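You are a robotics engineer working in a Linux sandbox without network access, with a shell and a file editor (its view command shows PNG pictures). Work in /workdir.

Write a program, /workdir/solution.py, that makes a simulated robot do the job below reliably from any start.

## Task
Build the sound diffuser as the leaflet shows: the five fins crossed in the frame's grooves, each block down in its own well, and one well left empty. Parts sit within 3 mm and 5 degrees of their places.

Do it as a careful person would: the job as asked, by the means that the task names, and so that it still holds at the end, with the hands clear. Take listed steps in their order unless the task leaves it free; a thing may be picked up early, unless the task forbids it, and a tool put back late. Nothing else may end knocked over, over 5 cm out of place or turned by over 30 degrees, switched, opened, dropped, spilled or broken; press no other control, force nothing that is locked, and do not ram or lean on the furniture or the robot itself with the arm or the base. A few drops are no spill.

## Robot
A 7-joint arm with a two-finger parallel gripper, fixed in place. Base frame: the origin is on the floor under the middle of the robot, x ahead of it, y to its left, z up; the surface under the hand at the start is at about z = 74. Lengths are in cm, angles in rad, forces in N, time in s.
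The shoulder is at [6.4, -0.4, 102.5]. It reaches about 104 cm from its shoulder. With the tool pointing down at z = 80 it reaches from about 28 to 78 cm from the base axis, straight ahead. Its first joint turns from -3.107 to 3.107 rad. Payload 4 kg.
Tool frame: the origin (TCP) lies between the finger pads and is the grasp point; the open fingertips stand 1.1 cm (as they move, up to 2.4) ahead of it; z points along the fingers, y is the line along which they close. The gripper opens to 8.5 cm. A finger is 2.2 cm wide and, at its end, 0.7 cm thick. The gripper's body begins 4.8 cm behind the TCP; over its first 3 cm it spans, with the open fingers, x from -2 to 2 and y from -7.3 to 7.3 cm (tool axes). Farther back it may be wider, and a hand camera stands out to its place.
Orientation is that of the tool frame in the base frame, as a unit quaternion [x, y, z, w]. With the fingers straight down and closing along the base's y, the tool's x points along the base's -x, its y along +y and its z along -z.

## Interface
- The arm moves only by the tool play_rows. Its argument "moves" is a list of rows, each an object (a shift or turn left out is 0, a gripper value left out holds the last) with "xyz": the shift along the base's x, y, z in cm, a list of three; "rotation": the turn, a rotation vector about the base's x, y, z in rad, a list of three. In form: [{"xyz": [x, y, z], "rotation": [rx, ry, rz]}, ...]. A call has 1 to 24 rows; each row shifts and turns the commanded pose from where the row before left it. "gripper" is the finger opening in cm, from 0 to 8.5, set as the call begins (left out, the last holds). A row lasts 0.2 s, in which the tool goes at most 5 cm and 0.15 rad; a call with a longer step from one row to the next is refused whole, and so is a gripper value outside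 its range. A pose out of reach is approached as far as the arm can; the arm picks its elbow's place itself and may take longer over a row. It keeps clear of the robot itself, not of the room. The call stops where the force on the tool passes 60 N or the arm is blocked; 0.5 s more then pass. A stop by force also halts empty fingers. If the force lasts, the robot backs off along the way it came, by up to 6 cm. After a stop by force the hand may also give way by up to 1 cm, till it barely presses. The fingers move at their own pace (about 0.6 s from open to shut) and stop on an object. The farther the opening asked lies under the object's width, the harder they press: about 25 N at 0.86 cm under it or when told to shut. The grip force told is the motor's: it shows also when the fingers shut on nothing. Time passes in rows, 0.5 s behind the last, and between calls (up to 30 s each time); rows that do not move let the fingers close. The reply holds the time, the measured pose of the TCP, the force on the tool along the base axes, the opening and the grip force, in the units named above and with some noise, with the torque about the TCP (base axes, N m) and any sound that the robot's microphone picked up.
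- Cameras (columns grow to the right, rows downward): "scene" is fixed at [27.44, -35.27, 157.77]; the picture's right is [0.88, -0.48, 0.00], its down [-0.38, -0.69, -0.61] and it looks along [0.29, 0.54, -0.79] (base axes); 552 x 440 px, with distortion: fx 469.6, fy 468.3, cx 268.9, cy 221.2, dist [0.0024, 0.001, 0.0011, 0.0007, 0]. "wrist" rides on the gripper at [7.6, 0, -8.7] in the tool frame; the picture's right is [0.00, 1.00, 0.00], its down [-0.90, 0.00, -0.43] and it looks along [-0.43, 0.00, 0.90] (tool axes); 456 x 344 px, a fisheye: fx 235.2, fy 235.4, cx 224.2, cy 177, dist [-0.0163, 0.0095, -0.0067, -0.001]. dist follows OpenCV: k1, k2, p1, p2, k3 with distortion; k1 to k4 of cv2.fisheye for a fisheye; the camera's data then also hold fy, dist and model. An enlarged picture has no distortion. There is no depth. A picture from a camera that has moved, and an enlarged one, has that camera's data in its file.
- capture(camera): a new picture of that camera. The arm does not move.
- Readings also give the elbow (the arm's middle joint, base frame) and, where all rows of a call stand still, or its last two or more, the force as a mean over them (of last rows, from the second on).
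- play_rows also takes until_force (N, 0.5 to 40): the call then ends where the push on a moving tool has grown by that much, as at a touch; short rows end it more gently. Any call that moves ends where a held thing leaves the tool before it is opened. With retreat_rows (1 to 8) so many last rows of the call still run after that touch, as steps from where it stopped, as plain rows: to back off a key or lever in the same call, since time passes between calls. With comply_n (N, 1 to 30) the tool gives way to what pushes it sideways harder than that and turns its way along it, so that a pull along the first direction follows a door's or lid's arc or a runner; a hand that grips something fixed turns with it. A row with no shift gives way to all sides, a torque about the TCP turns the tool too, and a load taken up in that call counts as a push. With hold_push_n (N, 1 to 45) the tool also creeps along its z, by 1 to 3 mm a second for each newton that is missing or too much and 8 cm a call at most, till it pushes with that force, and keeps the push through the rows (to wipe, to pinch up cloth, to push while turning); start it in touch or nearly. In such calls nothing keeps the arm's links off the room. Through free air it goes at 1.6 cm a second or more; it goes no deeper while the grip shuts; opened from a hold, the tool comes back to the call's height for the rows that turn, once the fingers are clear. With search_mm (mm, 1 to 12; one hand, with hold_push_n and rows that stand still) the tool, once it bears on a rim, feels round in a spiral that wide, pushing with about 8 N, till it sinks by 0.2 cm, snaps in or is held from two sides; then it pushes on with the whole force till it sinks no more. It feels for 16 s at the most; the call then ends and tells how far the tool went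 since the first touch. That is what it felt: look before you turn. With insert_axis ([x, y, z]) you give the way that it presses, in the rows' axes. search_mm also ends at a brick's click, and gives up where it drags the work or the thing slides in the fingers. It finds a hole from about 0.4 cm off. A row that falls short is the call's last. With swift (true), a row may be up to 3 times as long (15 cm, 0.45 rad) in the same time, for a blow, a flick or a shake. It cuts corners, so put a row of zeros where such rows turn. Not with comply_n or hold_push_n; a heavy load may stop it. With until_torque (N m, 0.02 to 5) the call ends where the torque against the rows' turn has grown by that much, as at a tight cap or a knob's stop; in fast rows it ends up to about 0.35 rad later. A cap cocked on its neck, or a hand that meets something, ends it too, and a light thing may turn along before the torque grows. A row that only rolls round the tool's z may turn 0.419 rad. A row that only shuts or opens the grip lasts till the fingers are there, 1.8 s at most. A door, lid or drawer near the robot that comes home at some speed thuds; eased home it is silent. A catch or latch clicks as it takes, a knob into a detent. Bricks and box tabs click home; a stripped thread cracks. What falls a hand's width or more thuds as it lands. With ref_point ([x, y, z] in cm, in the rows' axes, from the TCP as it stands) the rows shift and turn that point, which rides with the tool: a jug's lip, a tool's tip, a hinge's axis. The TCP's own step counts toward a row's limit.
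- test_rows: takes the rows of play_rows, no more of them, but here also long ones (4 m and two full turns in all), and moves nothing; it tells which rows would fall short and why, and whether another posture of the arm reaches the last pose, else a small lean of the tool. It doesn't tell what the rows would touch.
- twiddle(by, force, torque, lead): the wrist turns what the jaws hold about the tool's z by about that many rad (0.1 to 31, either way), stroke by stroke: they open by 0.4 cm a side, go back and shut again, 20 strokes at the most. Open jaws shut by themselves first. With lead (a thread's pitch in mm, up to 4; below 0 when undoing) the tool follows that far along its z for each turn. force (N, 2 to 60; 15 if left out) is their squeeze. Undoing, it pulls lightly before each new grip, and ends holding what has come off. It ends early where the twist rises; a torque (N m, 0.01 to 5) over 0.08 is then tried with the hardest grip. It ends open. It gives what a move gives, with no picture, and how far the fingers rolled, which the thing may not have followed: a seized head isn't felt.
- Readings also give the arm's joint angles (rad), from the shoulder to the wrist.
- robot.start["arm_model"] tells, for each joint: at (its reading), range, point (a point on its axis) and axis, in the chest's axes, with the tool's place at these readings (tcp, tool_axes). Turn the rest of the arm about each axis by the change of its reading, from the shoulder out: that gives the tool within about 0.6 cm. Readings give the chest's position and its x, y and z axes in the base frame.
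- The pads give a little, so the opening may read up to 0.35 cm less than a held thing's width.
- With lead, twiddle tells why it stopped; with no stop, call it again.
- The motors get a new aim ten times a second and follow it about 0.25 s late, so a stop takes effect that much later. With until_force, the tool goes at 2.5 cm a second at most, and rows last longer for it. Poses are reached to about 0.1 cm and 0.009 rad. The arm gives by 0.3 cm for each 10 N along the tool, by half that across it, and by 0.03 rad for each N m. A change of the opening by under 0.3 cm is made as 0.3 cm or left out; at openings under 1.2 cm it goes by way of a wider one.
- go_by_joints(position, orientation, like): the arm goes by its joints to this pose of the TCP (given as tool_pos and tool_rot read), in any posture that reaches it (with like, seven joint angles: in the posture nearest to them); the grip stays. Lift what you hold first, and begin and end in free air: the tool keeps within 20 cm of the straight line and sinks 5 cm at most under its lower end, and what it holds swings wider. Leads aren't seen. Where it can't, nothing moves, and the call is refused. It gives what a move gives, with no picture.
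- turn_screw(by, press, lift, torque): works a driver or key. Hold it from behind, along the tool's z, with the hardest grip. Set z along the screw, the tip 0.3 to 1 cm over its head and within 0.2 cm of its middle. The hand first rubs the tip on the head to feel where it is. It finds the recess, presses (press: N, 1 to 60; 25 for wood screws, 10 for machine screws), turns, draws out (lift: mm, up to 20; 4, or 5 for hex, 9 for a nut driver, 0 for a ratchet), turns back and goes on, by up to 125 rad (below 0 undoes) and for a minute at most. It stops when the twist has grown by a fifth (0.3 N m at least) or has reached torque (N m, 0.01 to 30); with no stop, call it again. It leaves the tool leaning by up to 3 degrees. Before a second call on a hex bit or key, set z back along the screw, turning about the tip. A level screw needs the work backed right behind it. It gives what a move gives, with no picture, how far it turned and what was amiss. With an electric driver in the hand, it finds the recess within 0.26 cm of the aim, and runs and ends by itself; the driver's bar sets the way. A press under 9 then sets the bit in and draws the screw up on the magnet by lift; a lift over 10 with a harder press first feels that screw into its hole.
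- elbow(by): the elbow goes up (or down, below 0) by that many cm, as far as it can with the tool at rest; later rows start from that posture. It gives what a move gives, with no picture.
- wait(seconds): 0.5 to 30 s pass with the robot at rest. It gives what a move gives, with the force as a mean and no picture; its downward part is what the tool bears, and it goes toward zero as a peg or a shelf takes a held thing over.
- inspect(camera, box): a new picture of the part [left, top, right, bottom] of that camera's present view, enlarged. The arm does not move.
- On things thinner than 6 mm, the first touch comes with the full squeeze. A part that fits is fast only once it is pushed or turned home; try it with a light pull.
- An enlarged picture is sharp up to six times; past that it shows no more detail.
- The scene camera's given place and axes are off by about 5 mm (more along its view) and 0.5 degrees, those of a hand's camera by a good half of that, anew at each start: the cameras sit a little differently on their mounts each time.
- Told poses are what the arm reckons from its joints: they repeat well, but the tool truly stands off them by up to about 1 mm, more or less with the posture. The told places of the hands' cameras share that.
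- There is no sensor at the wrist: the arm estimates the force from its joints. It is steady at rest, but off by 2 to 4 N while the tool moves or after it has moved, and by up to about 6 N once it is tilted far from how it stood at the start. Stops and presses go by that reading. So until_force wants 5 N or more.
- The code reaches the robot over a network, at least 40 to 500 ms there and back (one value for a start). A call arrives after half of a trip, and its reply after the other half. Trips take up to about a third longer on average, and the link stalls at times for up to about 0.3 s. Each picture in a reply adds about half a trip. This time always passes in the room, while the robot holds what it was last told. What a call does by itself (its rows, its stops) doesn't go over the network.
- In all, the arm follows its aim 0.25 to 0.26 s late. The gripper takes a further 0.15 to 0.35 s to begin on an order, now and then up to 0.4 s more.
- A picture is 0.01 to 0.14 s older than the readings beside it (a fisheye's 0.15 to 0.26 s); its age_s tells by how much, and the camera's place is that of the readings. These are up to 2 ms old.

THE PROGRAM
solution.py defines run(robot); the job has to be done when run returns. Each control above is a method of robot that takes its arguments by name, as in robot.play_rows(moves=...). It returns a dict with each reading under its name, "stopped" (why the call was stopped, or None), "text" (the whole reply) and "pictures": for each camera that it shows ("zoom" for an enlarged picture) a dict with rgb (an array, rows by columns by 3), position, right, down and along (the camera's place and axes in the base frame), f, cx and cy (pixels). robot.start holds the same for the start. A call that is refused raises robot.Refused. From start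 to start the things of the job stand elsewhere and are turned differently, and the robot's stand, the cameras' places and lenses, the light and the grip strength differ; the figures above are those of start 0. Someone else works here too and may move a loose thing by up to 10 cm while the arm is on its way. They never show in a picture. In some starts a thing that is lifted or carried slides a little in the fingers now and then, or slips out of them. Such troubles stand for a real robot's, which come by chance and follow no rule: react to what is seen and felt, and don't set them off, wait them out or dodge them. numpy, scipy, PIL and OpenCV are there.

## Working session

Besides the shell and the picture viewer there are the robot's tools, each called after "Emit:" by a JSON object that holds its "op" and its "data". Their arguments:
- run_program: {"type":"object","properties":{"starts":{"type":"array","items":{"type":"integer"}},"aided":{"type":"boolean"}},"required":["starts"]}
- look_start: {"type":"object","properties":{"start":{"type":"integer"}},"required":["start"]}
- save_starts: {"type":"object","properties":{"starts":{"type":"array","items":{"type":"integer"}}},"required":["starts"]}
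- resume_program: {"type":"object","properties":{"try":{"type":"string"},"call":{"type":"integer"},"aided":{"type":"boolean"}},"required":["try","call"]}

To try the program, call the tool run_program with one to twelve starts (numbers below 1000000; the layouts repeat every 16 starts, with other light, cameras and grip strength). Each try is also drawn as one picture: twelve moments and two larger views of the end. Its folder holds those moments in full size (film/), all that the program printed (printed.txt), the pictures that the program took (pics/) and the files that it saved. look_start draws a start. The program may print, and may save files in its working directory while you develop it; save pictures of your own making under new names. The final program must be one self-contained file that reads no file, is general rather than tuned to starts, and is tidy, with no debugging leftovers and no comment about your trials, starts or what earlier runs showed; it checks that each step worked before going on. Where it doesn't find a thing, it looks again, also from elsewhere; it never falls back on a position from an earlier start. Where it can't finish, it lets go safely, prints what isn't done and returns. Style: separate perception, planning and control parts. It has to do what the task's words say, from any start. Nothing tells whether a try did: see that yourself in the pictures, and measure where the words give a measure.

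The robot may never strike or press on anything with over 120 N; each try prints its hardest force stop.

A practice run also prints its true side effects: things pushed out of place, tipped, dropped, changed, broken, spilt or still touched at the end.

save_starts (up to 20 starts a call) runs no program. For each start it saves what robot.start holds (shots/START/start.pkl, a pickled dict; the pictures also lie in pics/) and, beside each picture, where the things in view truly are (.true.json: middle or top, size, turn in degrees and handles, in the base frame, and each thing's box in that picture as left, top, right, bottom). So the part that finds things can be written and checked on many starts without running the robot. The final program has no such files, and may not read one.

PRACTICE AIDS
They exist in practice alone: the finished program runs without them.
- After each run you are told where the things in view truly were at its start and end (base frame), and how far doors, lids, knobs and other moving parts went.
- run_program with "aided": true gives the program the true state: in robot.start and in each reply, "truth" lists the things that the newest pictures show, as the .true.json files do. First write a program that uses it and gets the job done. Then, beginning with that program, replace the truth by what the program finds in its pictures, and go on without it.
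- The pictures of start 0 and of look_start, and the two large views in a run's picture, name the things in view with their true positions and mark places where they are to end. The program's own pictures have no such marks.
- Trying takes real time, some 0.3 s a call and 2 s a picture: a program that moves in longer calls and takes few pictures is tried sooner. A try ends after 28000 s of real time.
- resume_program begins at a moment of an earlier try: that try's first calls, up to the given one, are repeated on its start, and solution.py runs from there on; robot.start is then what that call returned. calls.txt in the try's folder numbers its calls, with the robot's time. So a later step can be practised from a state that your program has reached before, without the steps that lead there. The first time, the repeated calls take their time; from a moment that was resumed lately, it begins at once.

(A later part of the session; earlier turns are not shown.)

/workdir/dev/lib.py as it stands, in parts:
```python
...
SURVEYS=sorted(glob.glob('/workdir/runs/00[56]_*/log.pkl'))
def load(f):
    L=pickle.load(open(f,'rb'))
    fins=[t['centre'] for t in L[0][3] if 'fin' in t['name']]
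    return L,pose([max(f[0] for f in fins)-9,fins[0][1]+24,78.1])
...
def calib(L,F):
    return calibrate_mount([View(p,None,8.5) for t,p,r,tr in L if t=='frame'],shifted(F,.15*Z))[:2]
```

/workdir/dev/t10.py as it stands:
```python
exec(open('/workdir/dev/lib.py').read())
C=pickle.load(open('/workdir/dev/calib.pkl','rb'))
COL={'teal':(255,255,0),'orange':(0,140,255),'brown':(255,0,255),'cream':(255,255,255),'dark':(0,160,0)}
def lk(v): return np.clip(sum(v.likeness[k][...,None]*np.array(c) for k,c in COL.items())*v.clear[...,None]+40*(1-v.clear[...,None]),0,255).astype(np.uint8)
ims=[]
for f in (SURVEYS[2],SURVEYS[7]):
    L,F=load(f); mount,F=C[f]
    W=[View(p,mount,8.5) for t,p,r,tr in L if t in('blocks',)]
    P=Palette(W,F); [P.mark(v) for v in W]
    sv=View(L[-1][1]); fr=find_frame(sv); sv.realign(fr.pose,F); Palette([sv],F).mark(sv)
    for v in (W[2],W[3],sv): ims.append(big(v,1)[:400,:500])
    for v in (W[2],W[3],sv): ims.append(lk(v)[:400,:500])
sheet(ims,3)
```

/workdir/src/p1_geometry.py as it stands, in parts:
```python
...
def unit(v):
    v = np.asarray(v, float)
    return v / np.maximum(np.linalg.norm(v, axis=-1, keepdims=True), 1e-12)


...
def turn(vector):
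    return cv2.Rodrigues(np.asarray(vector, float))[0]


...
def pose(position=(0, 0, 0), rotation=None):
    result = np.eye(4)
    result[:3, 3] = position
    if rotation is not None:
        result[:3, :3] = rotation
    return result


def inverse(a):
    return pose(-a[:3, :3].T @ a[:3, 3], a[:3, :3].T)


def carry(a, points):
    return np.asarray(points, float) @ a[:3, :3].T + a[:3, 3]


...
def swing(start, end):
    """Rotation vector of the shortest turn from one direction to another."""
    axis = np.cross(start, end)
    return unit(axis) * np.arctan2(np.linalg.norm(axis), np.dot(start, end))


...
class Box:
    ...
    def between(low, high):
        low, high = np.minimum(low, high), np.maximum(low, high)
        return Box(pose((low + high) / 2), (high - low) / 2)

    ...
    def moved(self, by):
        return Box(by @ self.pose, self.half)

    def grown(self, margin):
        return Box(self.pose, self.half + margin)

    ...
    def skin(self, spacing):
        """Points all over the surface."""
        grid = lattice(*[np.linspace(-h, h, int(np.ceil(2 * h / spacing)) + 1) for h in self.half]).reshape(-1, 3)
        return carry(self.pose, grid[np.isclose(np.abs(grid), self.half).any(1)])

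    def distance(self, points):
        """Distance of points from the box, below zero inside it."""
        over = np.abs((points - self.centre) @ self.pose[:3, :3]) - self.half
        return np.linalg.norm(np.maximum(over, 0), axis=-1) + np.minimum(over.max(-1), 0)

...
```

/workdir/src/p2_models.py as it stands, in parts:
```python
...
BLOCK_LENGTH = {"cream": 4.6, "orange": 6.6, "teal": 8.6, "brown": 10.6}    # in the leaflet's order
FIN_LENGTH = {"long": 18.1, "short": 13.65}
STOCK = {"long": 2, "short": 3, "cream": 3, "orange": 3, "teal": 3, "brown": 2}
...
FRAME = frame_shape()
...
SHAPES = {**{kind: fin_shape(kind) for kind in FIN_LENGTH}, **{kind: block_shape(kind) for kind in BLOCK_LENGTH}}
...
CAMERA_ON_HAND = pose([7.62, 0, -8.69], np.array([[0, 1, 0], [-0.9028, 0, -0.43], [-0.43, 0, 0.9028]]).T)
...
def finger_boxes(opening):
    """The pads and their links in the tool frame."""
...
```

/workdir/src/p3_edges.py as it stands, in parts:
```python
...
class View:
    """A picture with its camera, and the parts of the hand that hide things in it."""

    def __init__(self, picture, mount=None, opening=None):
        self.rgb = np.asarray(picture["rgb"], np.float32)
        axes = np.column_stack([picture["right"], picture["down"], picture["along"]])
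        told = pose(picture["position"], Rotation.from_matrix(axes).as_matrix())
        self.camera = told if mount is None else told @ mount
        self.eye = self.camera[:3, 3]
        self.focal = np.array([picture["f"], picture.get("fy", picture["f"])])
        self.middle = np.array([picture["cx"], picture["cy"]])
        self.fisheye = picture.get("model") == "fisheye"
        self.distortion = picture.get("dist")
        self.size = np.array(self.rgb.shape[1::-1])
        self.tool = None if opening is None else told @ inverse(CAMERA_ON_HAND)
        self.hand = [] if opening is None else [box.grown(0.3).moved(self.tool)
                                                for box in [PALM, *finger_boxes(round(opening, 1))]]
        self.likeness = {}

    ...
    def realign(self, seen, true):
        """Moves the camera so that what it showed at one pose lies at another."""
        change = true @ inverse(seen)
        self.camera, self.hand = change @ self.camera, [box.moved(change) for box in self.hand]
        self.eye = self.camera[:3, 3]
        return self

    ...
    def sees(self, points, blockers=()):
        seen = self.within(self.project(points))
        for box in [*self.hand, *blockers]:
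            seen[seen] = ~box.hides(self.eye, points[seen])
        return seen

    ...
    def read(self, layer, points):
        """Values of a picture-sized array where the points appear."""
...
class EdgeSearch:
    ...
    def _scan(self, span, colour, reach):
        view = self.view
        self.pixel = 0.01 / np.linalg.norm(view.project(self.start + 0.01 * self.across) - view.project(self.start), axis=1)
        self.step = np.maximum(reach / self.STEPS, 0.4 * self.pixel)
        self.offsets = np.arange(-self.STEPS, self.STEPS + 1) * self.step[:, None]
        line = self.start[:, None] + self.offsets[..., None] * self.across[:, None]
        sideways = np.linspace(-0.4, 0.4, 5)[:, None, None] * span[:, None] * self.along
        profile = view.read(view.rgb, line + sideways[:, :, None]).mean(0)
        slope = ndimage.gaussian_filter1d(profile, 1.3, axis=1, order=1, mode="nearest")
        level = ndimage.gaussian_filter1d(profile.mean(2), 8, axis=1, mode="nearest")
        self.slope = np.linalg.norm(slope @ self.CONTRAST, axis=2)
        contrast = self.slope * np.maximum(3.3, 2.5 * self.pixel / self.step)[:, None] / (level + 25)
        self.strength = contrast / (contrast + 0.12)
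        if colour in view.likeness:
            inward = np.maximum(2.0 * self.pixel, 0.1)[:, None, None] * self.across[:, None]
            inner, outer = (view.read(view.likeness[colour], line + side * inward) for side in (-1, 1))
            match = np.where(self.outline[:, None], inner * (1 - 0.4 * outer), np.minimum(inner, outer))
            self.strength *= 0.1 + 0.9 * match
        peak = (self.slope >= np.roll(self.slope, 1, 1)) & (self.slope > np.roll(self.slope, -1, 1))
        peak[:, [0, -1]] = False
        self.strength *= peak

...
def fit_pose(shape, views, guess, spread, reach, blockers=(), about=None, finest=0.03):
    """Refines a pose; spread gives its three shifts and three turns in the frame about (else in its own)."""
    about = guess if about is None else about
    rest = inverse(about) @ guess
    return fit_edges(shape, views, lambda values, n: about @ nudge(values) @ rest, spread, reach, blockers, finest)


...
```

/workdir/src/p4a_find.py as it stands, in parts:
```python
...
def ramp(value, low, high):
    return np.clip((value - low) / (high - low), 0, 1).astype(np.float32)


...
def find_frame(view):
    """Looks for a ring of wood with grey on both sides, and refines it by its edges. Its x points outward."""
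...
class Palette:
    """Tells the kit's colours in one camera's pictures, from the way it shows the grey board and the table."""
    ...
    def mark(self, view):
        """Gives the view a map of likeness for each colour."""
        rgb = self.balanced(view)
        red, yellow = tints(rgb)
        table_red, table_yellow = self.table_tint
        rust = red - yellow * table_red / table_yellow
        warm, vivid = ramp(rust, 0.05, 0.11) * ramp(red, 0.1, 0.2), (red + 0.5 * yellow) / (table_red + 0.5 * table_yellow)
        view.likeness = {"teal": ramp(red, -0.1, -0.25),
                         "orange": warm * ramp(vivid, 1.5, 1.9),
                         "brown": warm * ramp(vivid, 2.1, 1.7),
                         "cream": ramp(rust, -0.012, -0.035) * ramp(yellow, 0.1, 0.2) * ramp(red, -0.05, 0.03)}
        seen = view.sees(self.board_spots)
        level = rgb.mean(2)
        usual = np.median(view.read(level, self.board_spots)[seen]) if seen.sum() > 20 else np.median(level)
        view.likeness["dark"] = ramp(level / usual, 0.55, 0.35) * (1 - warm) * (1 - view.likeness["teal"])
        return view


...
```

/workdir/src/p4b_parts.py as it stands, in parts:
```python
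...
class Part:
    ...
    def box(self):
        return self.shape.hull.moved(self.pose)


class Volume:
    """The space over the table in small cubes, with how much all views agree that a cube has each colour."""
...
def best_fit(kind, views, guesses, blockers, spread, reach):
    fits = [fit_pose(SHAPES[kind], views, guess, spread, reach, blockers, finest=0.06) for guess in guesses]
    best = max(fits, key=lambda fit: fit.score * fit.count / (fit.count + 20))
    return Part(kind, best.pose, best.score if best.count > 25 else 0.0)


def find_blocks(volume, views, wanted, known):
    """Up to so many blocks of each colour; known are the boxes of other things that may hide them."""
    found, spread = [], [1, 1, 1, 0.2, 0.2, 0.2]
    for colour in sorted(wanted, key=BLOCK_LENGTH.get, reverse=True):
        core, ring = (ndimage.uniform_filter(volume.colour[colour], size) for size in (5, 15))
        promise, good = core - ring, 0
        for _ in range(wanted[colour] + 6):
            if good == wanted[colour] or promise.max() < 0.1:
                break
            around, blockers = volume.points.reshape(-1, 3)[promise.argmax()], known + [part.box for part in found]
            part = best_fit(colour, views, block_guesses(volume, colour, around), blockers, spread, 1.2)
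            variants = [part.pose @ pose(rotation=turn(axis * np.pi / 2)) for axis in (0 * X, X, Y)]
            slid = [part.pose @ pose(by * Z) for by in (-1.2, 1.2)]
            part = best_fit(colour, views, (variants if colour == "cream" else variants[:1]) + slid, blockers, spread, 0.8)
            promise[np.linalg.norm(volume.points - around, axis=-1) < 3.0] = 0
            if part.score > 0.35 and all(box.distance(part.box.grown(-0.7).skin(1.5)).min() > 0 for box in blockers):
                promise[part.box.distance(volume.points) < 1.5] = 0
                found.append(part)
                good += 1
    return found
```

View /workdir/pics/a.png

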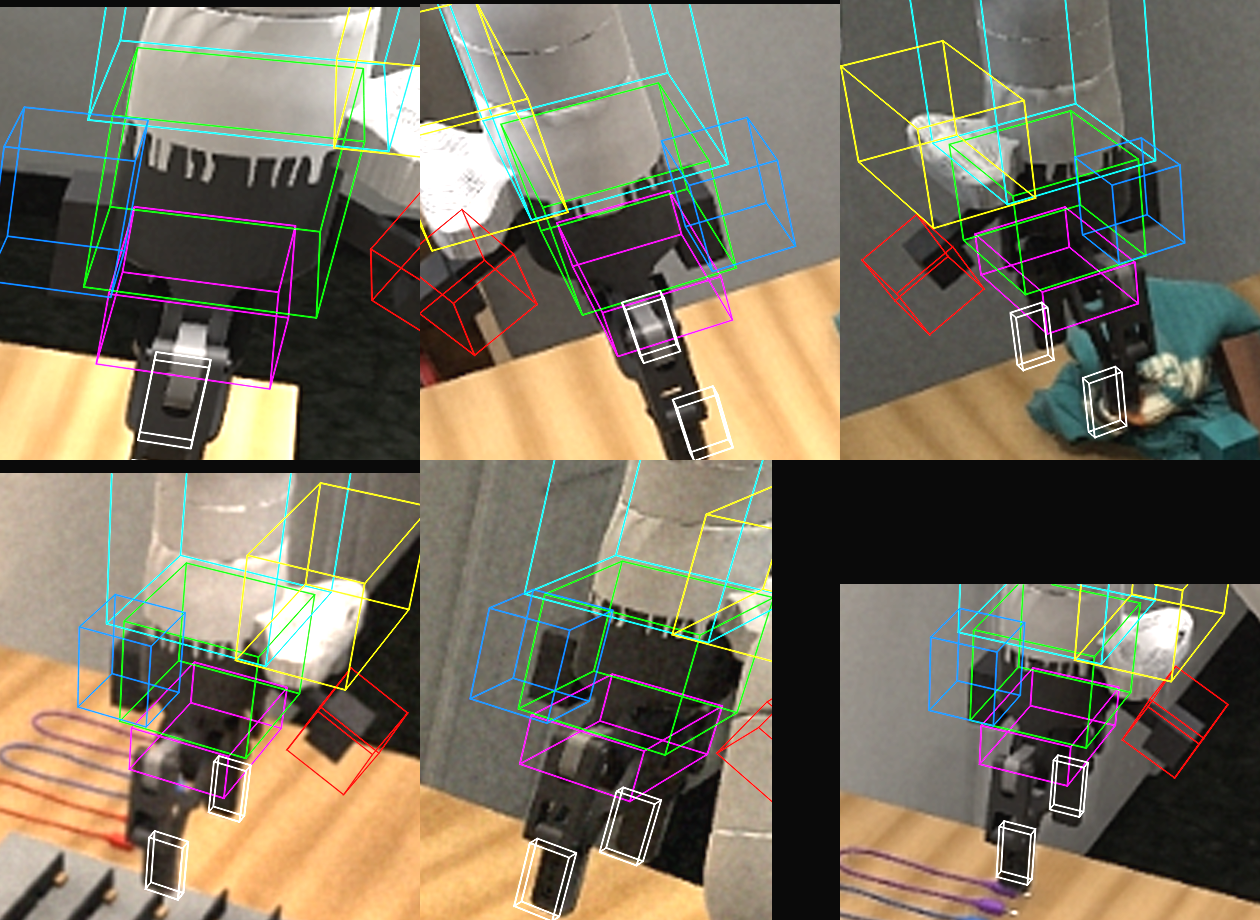

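```bash
cd /workdir; python3 - <<'E'
import pickle,numpy as np
for n in range(16):
    s=pickle.load(open(f'shots/{n}/start.pkl','rb'))
    m=s['arm_model']
    if n==0: print(m)
    print(n,s['chest position'],np.round(s['chest axes'][0],3),end=' | ')
E
python3 - <<'E'
s=open('/workdir/src/p2_models.py').read()
a=s.index('PALM = ')
s=s[:a]+'''HAND_BODY = [Box.between([-3.0, -4.2, -9], [3.0, 4.2, -6.3]),           # the palm
             Box.between([-3.9, -3.9, -15], [3.9, 3.9, -9]),
             Box.between([-4.6, -4.6, -35], [4.6, 4.6, -15]),
             Box.between([-6.5, -2.2, -13], [-3, 2.2, -7.8]),
             Box.between([3, -4.8, -18], [8.2, 4.8, -11.5]),
             Box(CAMERA_ON_HAND @ pose(-1.3 * Z), np.array([1.8, 1.8, 1.6]))]


def hand_boxes(opening):
    return finger_boxes(round(opening, 1)) + HAND_BODY


def limb(start, end, radius):
    """A box around a link of the arm."""
    return Box(pose((start + end) / 2, turn(swing(Z, unit(end - start)))),
               radius + Z * np.linalg.norm(end - start) / 2)
'''
open('/workdir/src/p2_models.py','w').write(s)

s=open('/workdir/src/p1_geometry.py').read()
s+='''def gaps(ones, others, horizon=3.0):
    """For each of the first boxes, the gap to the nearest of the others: below zero in overlap, horizon at most."""
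    result = np.full(len(ones), horizon)
    poses, halves = np.array([box.pose for box in ones]), np.array([box.half for box in ones])
    radii = np.linalg.norm(halves, axis=1)
    for other in others:
        near = np.flatnonzero(other.distance(poses[:, :3, 3]) - radii < result)
        local = inverse(other.pose) @ poses[near]
        sides = local[:, :3, :3].swapaxes(1, 2)
        crossed = np.cross(sides[:, :, None], np.eye(3)).reshape(-1, 9, 3)
        axes = np.concatenate([sides, np.broadcast_to(np.eye(3), sides.shape), unit(crossed + 1e-9)], 1)
        clear = (np.abs(axes @ local[:, :3, 3:]) - np.abs(axes @ local[:, :3, :3]) @ halves[near, :, None])[..., 0]
        result[near] = np.minimum(result[near], (clear - np.abs(axes) @ other.half).max(1))
    return result


'''
open('/workdir/src/p1_geometry.py','w').write(s)

s=open('/workdir/src/p3_edges.py').read()
s=s.replace('''    """A picture with its camera, and the parts of the hand that hide things in it."""

    def __init__(self, picture, mount=None, opening=None):''','''    """A picture with its camera, and the boxes of the robot that hide things in it."""

    def __init__(self, picture, mount=None, hand=()):''')
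a=s.index('        self.tool = None if opening'); b=s.index('        self.likeness = {}')
s=s[:a]+'        self.hand = list(hand)\n'+s[b:]
s=s.replace('''        self.camera, self.hand = change @ self.camera, [box.moved(change) for box in self.hand]
''','''        self.camera = change @ self.camera
''')
s=s.replace('inward = np.maximum(2.0 * self.pixel, 0.1)','inward = np.maximum(3.0 * self.pixel, 0.15)')
s=s.replace('self.strength *= 0.1 + 0.9 * match','self.strength *= np.minimum(0.1 + 1.2 * match, 1)')
open('/workdir/src/p3_edges.py','w').write(s)

s=open('/workdir/src/p4a_find.py').read()
a=s.index('        view.likeness = {"teal"'); b=s.index('        seen = view.sees(self.board_spots)')
s=s[:a]+'''        view.likeness = {"teal": ramp(red, -0.1, -0.25),
                         "orange": warm * ramp(vivid, 1.35, 1.75),
                         "brown": warm * ramp(vivid, 2.0, 1.6) * ramp(yellow, 0.04, 0.12) * ramp(rust, 0.4, 0.3),
                         "cream": ramp(rust, -0.012, -0.035) * ramp(yellow, 0.1, 0.2) * ramp(red, -0.05, 0.03),
                         "table": ramp(np.abs(rust), 0.07, 0.04) * ramp(vivid, 0.5, 0.75)}
'''+s[b:]
s=s.replace('''        view.likeness["dark"] = ramp(level / usual, 0.55, 0.35) * (1 - warm) * (1 - view.likeness["teal"])''','''        dark = ramp(level / usual, 0.55, 0.4) * ramp(np.abs(red) + np.abs(yellow), 0.4, 0.25)
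        view.likeness["dark"] = cv2.dilate(dark, np.ones((3, 3)))''')
open('/workdir/src/p4a_find.py','w').write(s)

s=open('/workdir/src/p4b_parts.py').read()
s=s.replace('''    best = max(fits, key=lambda fit: fit.score * fit.count / (fit.count + 20))
    return Part(kind, best.pose, best.score if best.count > 25 else 0.0)
''','''    best = max(fits, key=lambda fit: fit.score * fit.count / (fit.count + 20))
    return Part(kind, best.pose, best.score if best.count > 25 else 0.0)


def overlaps(part, boxes):
    return gaps([part.box], boxes)[0] < (-0.8 if part.kind in BLOCK_LENGTH else -0.35)
''')
s=s.replace('''part.score > 0.35 and all(box.distance(part.box.grown(-0.7).skin(1.5)).min() > 0 for box in blockers):''','''part.score > 0.4 and not overlaps(part, blockers):''')
s+='''

def longest_bar(points, random):
    """The middle and the direction of the straight bar, as long as a fin at most, that holds most of the points."""
    def members(middle, direction):
        along = (points - middle) @ direction
        return (np.abs(along) < 9.5) & (((points - middle) ** 2).sum(1) - along ** 2 < 1.5 ** 2)

    tree, bars = cKDTree(points), []
    for first in random.choice(points, 200):
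        second = points[random.choice(tree.query_ball_point(first, 12.0))]
        bars.append(((first + second) / 2, unit(second - first + 1e-3)))
    middle, direction = max(bars, key=lambda bar: members(*bar).sum())
    for _ in range(4):
        inside = points[members(middle, direction)]
        direction = np.linalg.svd(inside - inside.mean(0), full_matrices=False)[2][0]
        middle = inside.mean(0) + direction * np.percentile((inside - inside.mean(0)) @ direction, [2, 98]).mean()
    return middle, direction


def find_fins(volume, views, wanted, known):
    """Up to so many fins of each kind, standing, lying or leaning."""
    found, left, random = [], dict(wanted), np.random.default_rng(0)
    points, spread = volume.points[volume.colour["dark"] > 0.55].astype(float), [1, 0.7, 0.7, 0.3, 0.06, 0.06]
    for _ in range(sum(wanted.values()) + 4):
        if len(points) < 40 or not any(left.values()):
            break
        middle, direction = longest_bar(points, random)
        across = unit(np.cross(Z, direction))
        upright = pose(middle, np.column_stack([direction, across, np.cross(direction, across)]))
        blockers, options = known + [part.box for part in found], []
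        for kind, roll in itertools.product([kind for kind in left if left[kind]], range(8)):
            fit = fit_pose(SHAPES[kind], views, upright @ pose(rotation=turn(roll * np.pi / 4 * X)), spread, 0.9, blockers, finest=0.06)
            options.append(((fit.score - 0.35) * FIN_LENGTH[kind] + 0.3 * (fit.pose[2, 2] > 0.9), kind, fit.pose))
        _, kind, place = max(options, key=lambda option: option[0])
        part = best_fit(kind, views, [place @ pose(by * X) for by in (0, -0.8, 0.8)], blockers, spread, 0.6)
        if part.score > 0.4 and not overlaps(part, blockers):
            found.append(part)
            left[kind] -= 1
        points = points[Box(upright, np.array([FIN_LENGTH[kind] / 2, 0, 0])).distance(points) > 2.4]
    return found


def find_clutter(volume, parts):
    """Columns over each large coloured heap that is no part of the kit."""
    heap = np.maximum.reduce([volume.colour[colour] for colour in ("teal", "orange", "brown")]) > 0.6
    for part in parts:
        heap[heap] = part.box.distance(volume.points[heap]) > 1.5
    labels = ndimage.label(ndimage.binary_opening(heap, iterations=2))[0]
    heap &= (np.bincount(labels.ravel())[labels] * volume.CELL ** 3 > 200) & (labels > 0)
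    tops = {}
    for x, y, z in np.argwhere(heap):
        tops[x // 5, y // 5] = max(z, tops.get((x // 5, y // 5), 0))
    return [Box.between(volume.LOW + volume.CELL * np.array([5 * x, 5 * y, 0]),
                        volume.LOW + volume.CELL * np.array([5 * x + 4, 5 * y + 4, z])).moved(volume.frame)
            for (x, y), z in tops.items()]
'''
open('/workdir/src/p4b_parts.py','w').write(s)
s=open('/workdir/dev/lib.py').read()
s=s.replace('View(p,None,8.5)','WV(p,None,8.5)')
s+='''
def WV(p,mount,opening):
    told=View(p).camera; tool=told@inverse(CAMERA_ON_HAND)
    return View(p,mount,[b.grown(.2).moved(tool) for b in finger_boxes(round(opening,1))+HAND_BODY[:1]])
'''
open('/workdir/dev/lib.py','w').write(s)
E
sed -i 's/View(p,mount,8.5)/WV(p,mount,8.5)/g' dev/t9.py dev/t10.py
cat > dev/t12.py <<'E'
exec(open('/workdir/dev/lib.py').read())
np.set_printoptions(precision=2)
C=pickle.load(open('/workdir/dev/calib.pkl','rb'))
for f in SURVEYS[:5]:
    L,F=load(f); mount,F=C[f]
    W=[WV(p,mount,8.5) for t,p,r,tr in L if t in('blocks','fins','leaflet','home')]
    P=Palette(W,F); [P.mark(v) for v in W]
    sv=View(L[-1][1]); fr=find_frame(sv); sv.realign(fit_pose(FRAME,[sv],fr.pose,[1,1,1,.01,.01,.01],.4,finest=.08).pose,F); PS=Palette([sv],F); PS.mark(sv)
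    V=Volume(W+[sv],F,[FRAME.hull.moved(F)]); t1=time.time()
    B=find_fins(V,W,{c:STOCK[c] for c in FIN_LENGTH},[]); t2=time.time()
    print(f[14:-8],round(t2-t1,1),' | '.join(f"{b.kind[0]}{b.score:.2f} {carry(inverse(F),b.pose[:3,3])} {b.pose[2,2]:.2f}" for b in B))
E
python3 dev/t12.py; python3 dev/t9.py | grep -v tcb
```

```text
{'at': [0.75206, 0.26442, -0.05707, 1.52612, 0.01553, 1.35141, 2.33263], 'range': [[-3.05433, 3.05433], [-2.19911, 2.19911], [-3.05433, 3.05433], [0.03491, 2.53073], [-3.05433, 3.05433], [-2.04204, 2.04204], [-3.05433, 3.05433]], 'point': [[6.0, 0.0, -12.84], [6.37, -0.39, 0.0], [10.82, 2.9, 20.31], [14.37, 7.09, 40.62], [27.93, 22.27, 36.1], [35.05, 29.78, 33.8], [35.04, 29.79, 17.05]], 'axis': [[0.0, 0.0, 1.0], [-0.6831, 0.7303, 0.0], [-0.1908, -0.1785, -0.9653], [-0.7221, 0.6916, 0.0149], [-0.6728, -0.7072, 0.2175], [-0.7246, 0.6892, -0.0003], [-0.0003, 0.0, 1.0]], 'slides': [False, False, False, False, False, False, False], 'tcp': [35.05, 29.79, 2.85], 'tool_axes': [[-1.0, -0.0014, -0.0003], [-0.0014, 1.0, 0.0], [0.0003, 0.0, -1.0]]}
0 [0.01, -0.0, 102.49] [1. 0. 0.] | 1 [0.0, 0.0, 102.51] [1. 0. 0.] | 2 [0.01, -0.0, 102.48] [1. 0. 0.] | 3 [-0.01, 0.01, 102.49] [1. 0. 0.] | 4 [0.01, 0.0, 102.49] [1. 0. 0.] | 5 [0.0, 0.0, 102.5] [1. 0. 0.] | 6 [-0.01, -0.01, 102.49] [1. 0. 0.] | 7 [0.01, -0.0, 102.48] [1. 0. 0.] | 8 [-0.01, 0.0, 102.48] [1. 0. 0.] | 9 [-0.0, 0.01, 102.46] [1. 0. 0.] | 10 [0.01, 0.0, 102.48] [1. 0. 0.] | 11 [0.01, -0.01, 102.47] [1. 0. 0.] | 12 [0.01, 0.0, 102.48] [1. 0. 0.] | 13 [-0.0, -0.01, 102.47] [1. 0. 0.] | 14 [0.01, 0.0, 102.49] [1. 0. 0.] | 15 [-0.0, -0.01, 102.47] [1. 0. 0.] | 005_start10 6.4 l0.53 [ 8.92 43.28  2.98] 0.59 | l0.53 [-33.69  58.5    8.97] 0.90 | s0.62 [  9.05 -24.08  -1.93] 1.00 | s0.60 [  4.01 -24.09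  -1.88] 1.00 | s0.58 [-10.89 -24.67  -1.24] 1.00
006_start1 6.4 s0.63 [  4.01 -24.09  -1.82] 1.00 | s0.63 [  9.   -24.09  -1.81] 1.00 | l0.49 [ 7.91 45.07 -0.02] -0.61 | l0.45 [-4.02 49.74 10.26] 0.91 | s0.58 [-10.9  -25.27  -1.45] 1.00
006_start11 8.6 l0.49 [-23.26 -42.95  11.77] 0.92 | s0.57 [  9.14 -24.05  -1.96] 1.00 | l0.54 [-10.94 -24.    -1.79] 1.00 | s0.54 [  4.11 -24.21  -1.99] 1.00
006_start13 11.6 s0.62 [  9.1  -24.07  -1.85] 1.00 | l0.66 [-13.86 -42.43  12.31] 0.83 | l0.62 [-10.92 -24.04  -1.8 ] 1.00 | s0.62 [  4.12 -24.1   -1.95] 1.00 | s0.60 [ -1.   -23.99  -1.85] 1.00
006_start22 11.6 s0.62 [  9.06 -24.04  -1.8 ] 1.00 | s0.60 [  4.09 -24.09  -1.94] 1.00 | l0.61 [-10.94 -23.99  -1.74] 1.00 | s0.57 [ -1.04 -24.04  -1.8 ] 1.00 | l0.63 [ -5.99 -23.97  -1.91] 1.00
    11 0.8 9.7 b0.46 0.5 4/0 | b0.50 3.9 3/47 | t0.66 0.2 0/0 | t0.72 0.3 1/0 | t0.63 0.2 0/0 | o0.66 0.2 1/0 | o0.69 0.2 1/0 | o0.67 0.2 1/0 | c0.54 0.1 18/18 | c0.52 0.2 1/0 | c0.53 0.1 1/0
    11 0.7 10.7 b0.59 0.3 1/0 | b0.68 0.3 0/0 | t0.72 0.2 1/0 | t0.73 0.3 0/0 | t0.67 0.2 0/0 | o0.71 0.2 0/0 | o0.70 0.2 1/0 | o0.70 0.2 1/0 | c0.46 0.2 1/0 | c0.47 0.1 0/0 | c0.40 0.2 0/0
    10 0.7 13.6 b0.58 0.1 1/0 | b0.62 0.1 1/0 | t0.66 0.2 1/0 | t0.66 0.1 1/0 | t0.64 0.0 1/0 | o0.59 0.2 0/0 | o0.56 0.1 1/0 | o0.58 0.2 89/90 | c0.42 0.2 1/0 | c0.46 0.2 1/0
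    11 0.7 9.3 b0.67 0.2 0/0 | b0.44 1.7 9/0 | t0.62 0.2 0/0 | t0.68 0.1 0/0 | t0.67 0.1 1/0 | o0.63 0.0 0/0 | o0.67 0.1 1/0 | o0.68 0.1 0/0 | c0.53 0.1 0/0 | c0.59 0.1 1/0 | c0.59 0.1 0/0
    11 0.7 9.2 b0.61 0.2 1/0 | b0.65 0.2 0/0 | t0.61 0.2 1/0 | t0.58 0.2 1/0 | t0.67 0.2 0/0 | o0.60 0.2 1/0 | o0.67 0.2 1/0 | o0.63 0.2 1/0 | c0.58 0.2 1/0 | c0.58 0.2 89/90 | c0.56 0.2 0/0
    11 0.7 9.1 b0.50 0.2 0/0 | b0.50 0.3 0/0 | t0.58 0.3 1/0 | t0.66 0.2 1/0 | t0.68 0.3 1/0 | o0.64 0.2 0/0 | o0.64 0.3 0/0 | o0.69 0.3 0/0 | c0.53 0.3 1/0 | c0.58 0.3 89/90 | c0.58 0.2 1/0
    11 0.7 9.3 b0.57 0.1 1/0 | b0.47 0.8 1/0 | t0.55 0.1 1/0 | t0.65 0.2 1/0 | t0.62 0.1 1/0 | o0.58 0.2 1/0 | o0.55 0.1 1/0 | o0.61 0.3 1/0 | c0.41 0.2 18/20 | c0.44 0.1 14/15 | c0.45 0.2 0/0
    11 0.7 10.0 b0.55 0.2 0/0 | b0.43 76.3 80/0 | t0.64 0.1 1/0 | t0.67 0.2 0/0 | t0.65 0.2 1/0 | o0.61 0.2 1/0 | o0.59 0.2 1/0 | o0.58 0.2 1/0 | c0.42 0.1 20/21 | c0.44 0.2 0/0 | c0.43 0.2 0/0
    11 0.7 9.3 b0.68 0.1 0/0 | b0.45 63.8 74/0 | t0.69 0.1 1/0 | t0.69 0.1 1/0 | t0.65 0.1 1/0 | o0.61 0.1 1/0 | o0.59 0.1 1/0 | o0.61 0.1 1/0 | c0.49 0.1 1/0 | c0.44 0.0 1/0 | c0.52 0.0 1/0
```

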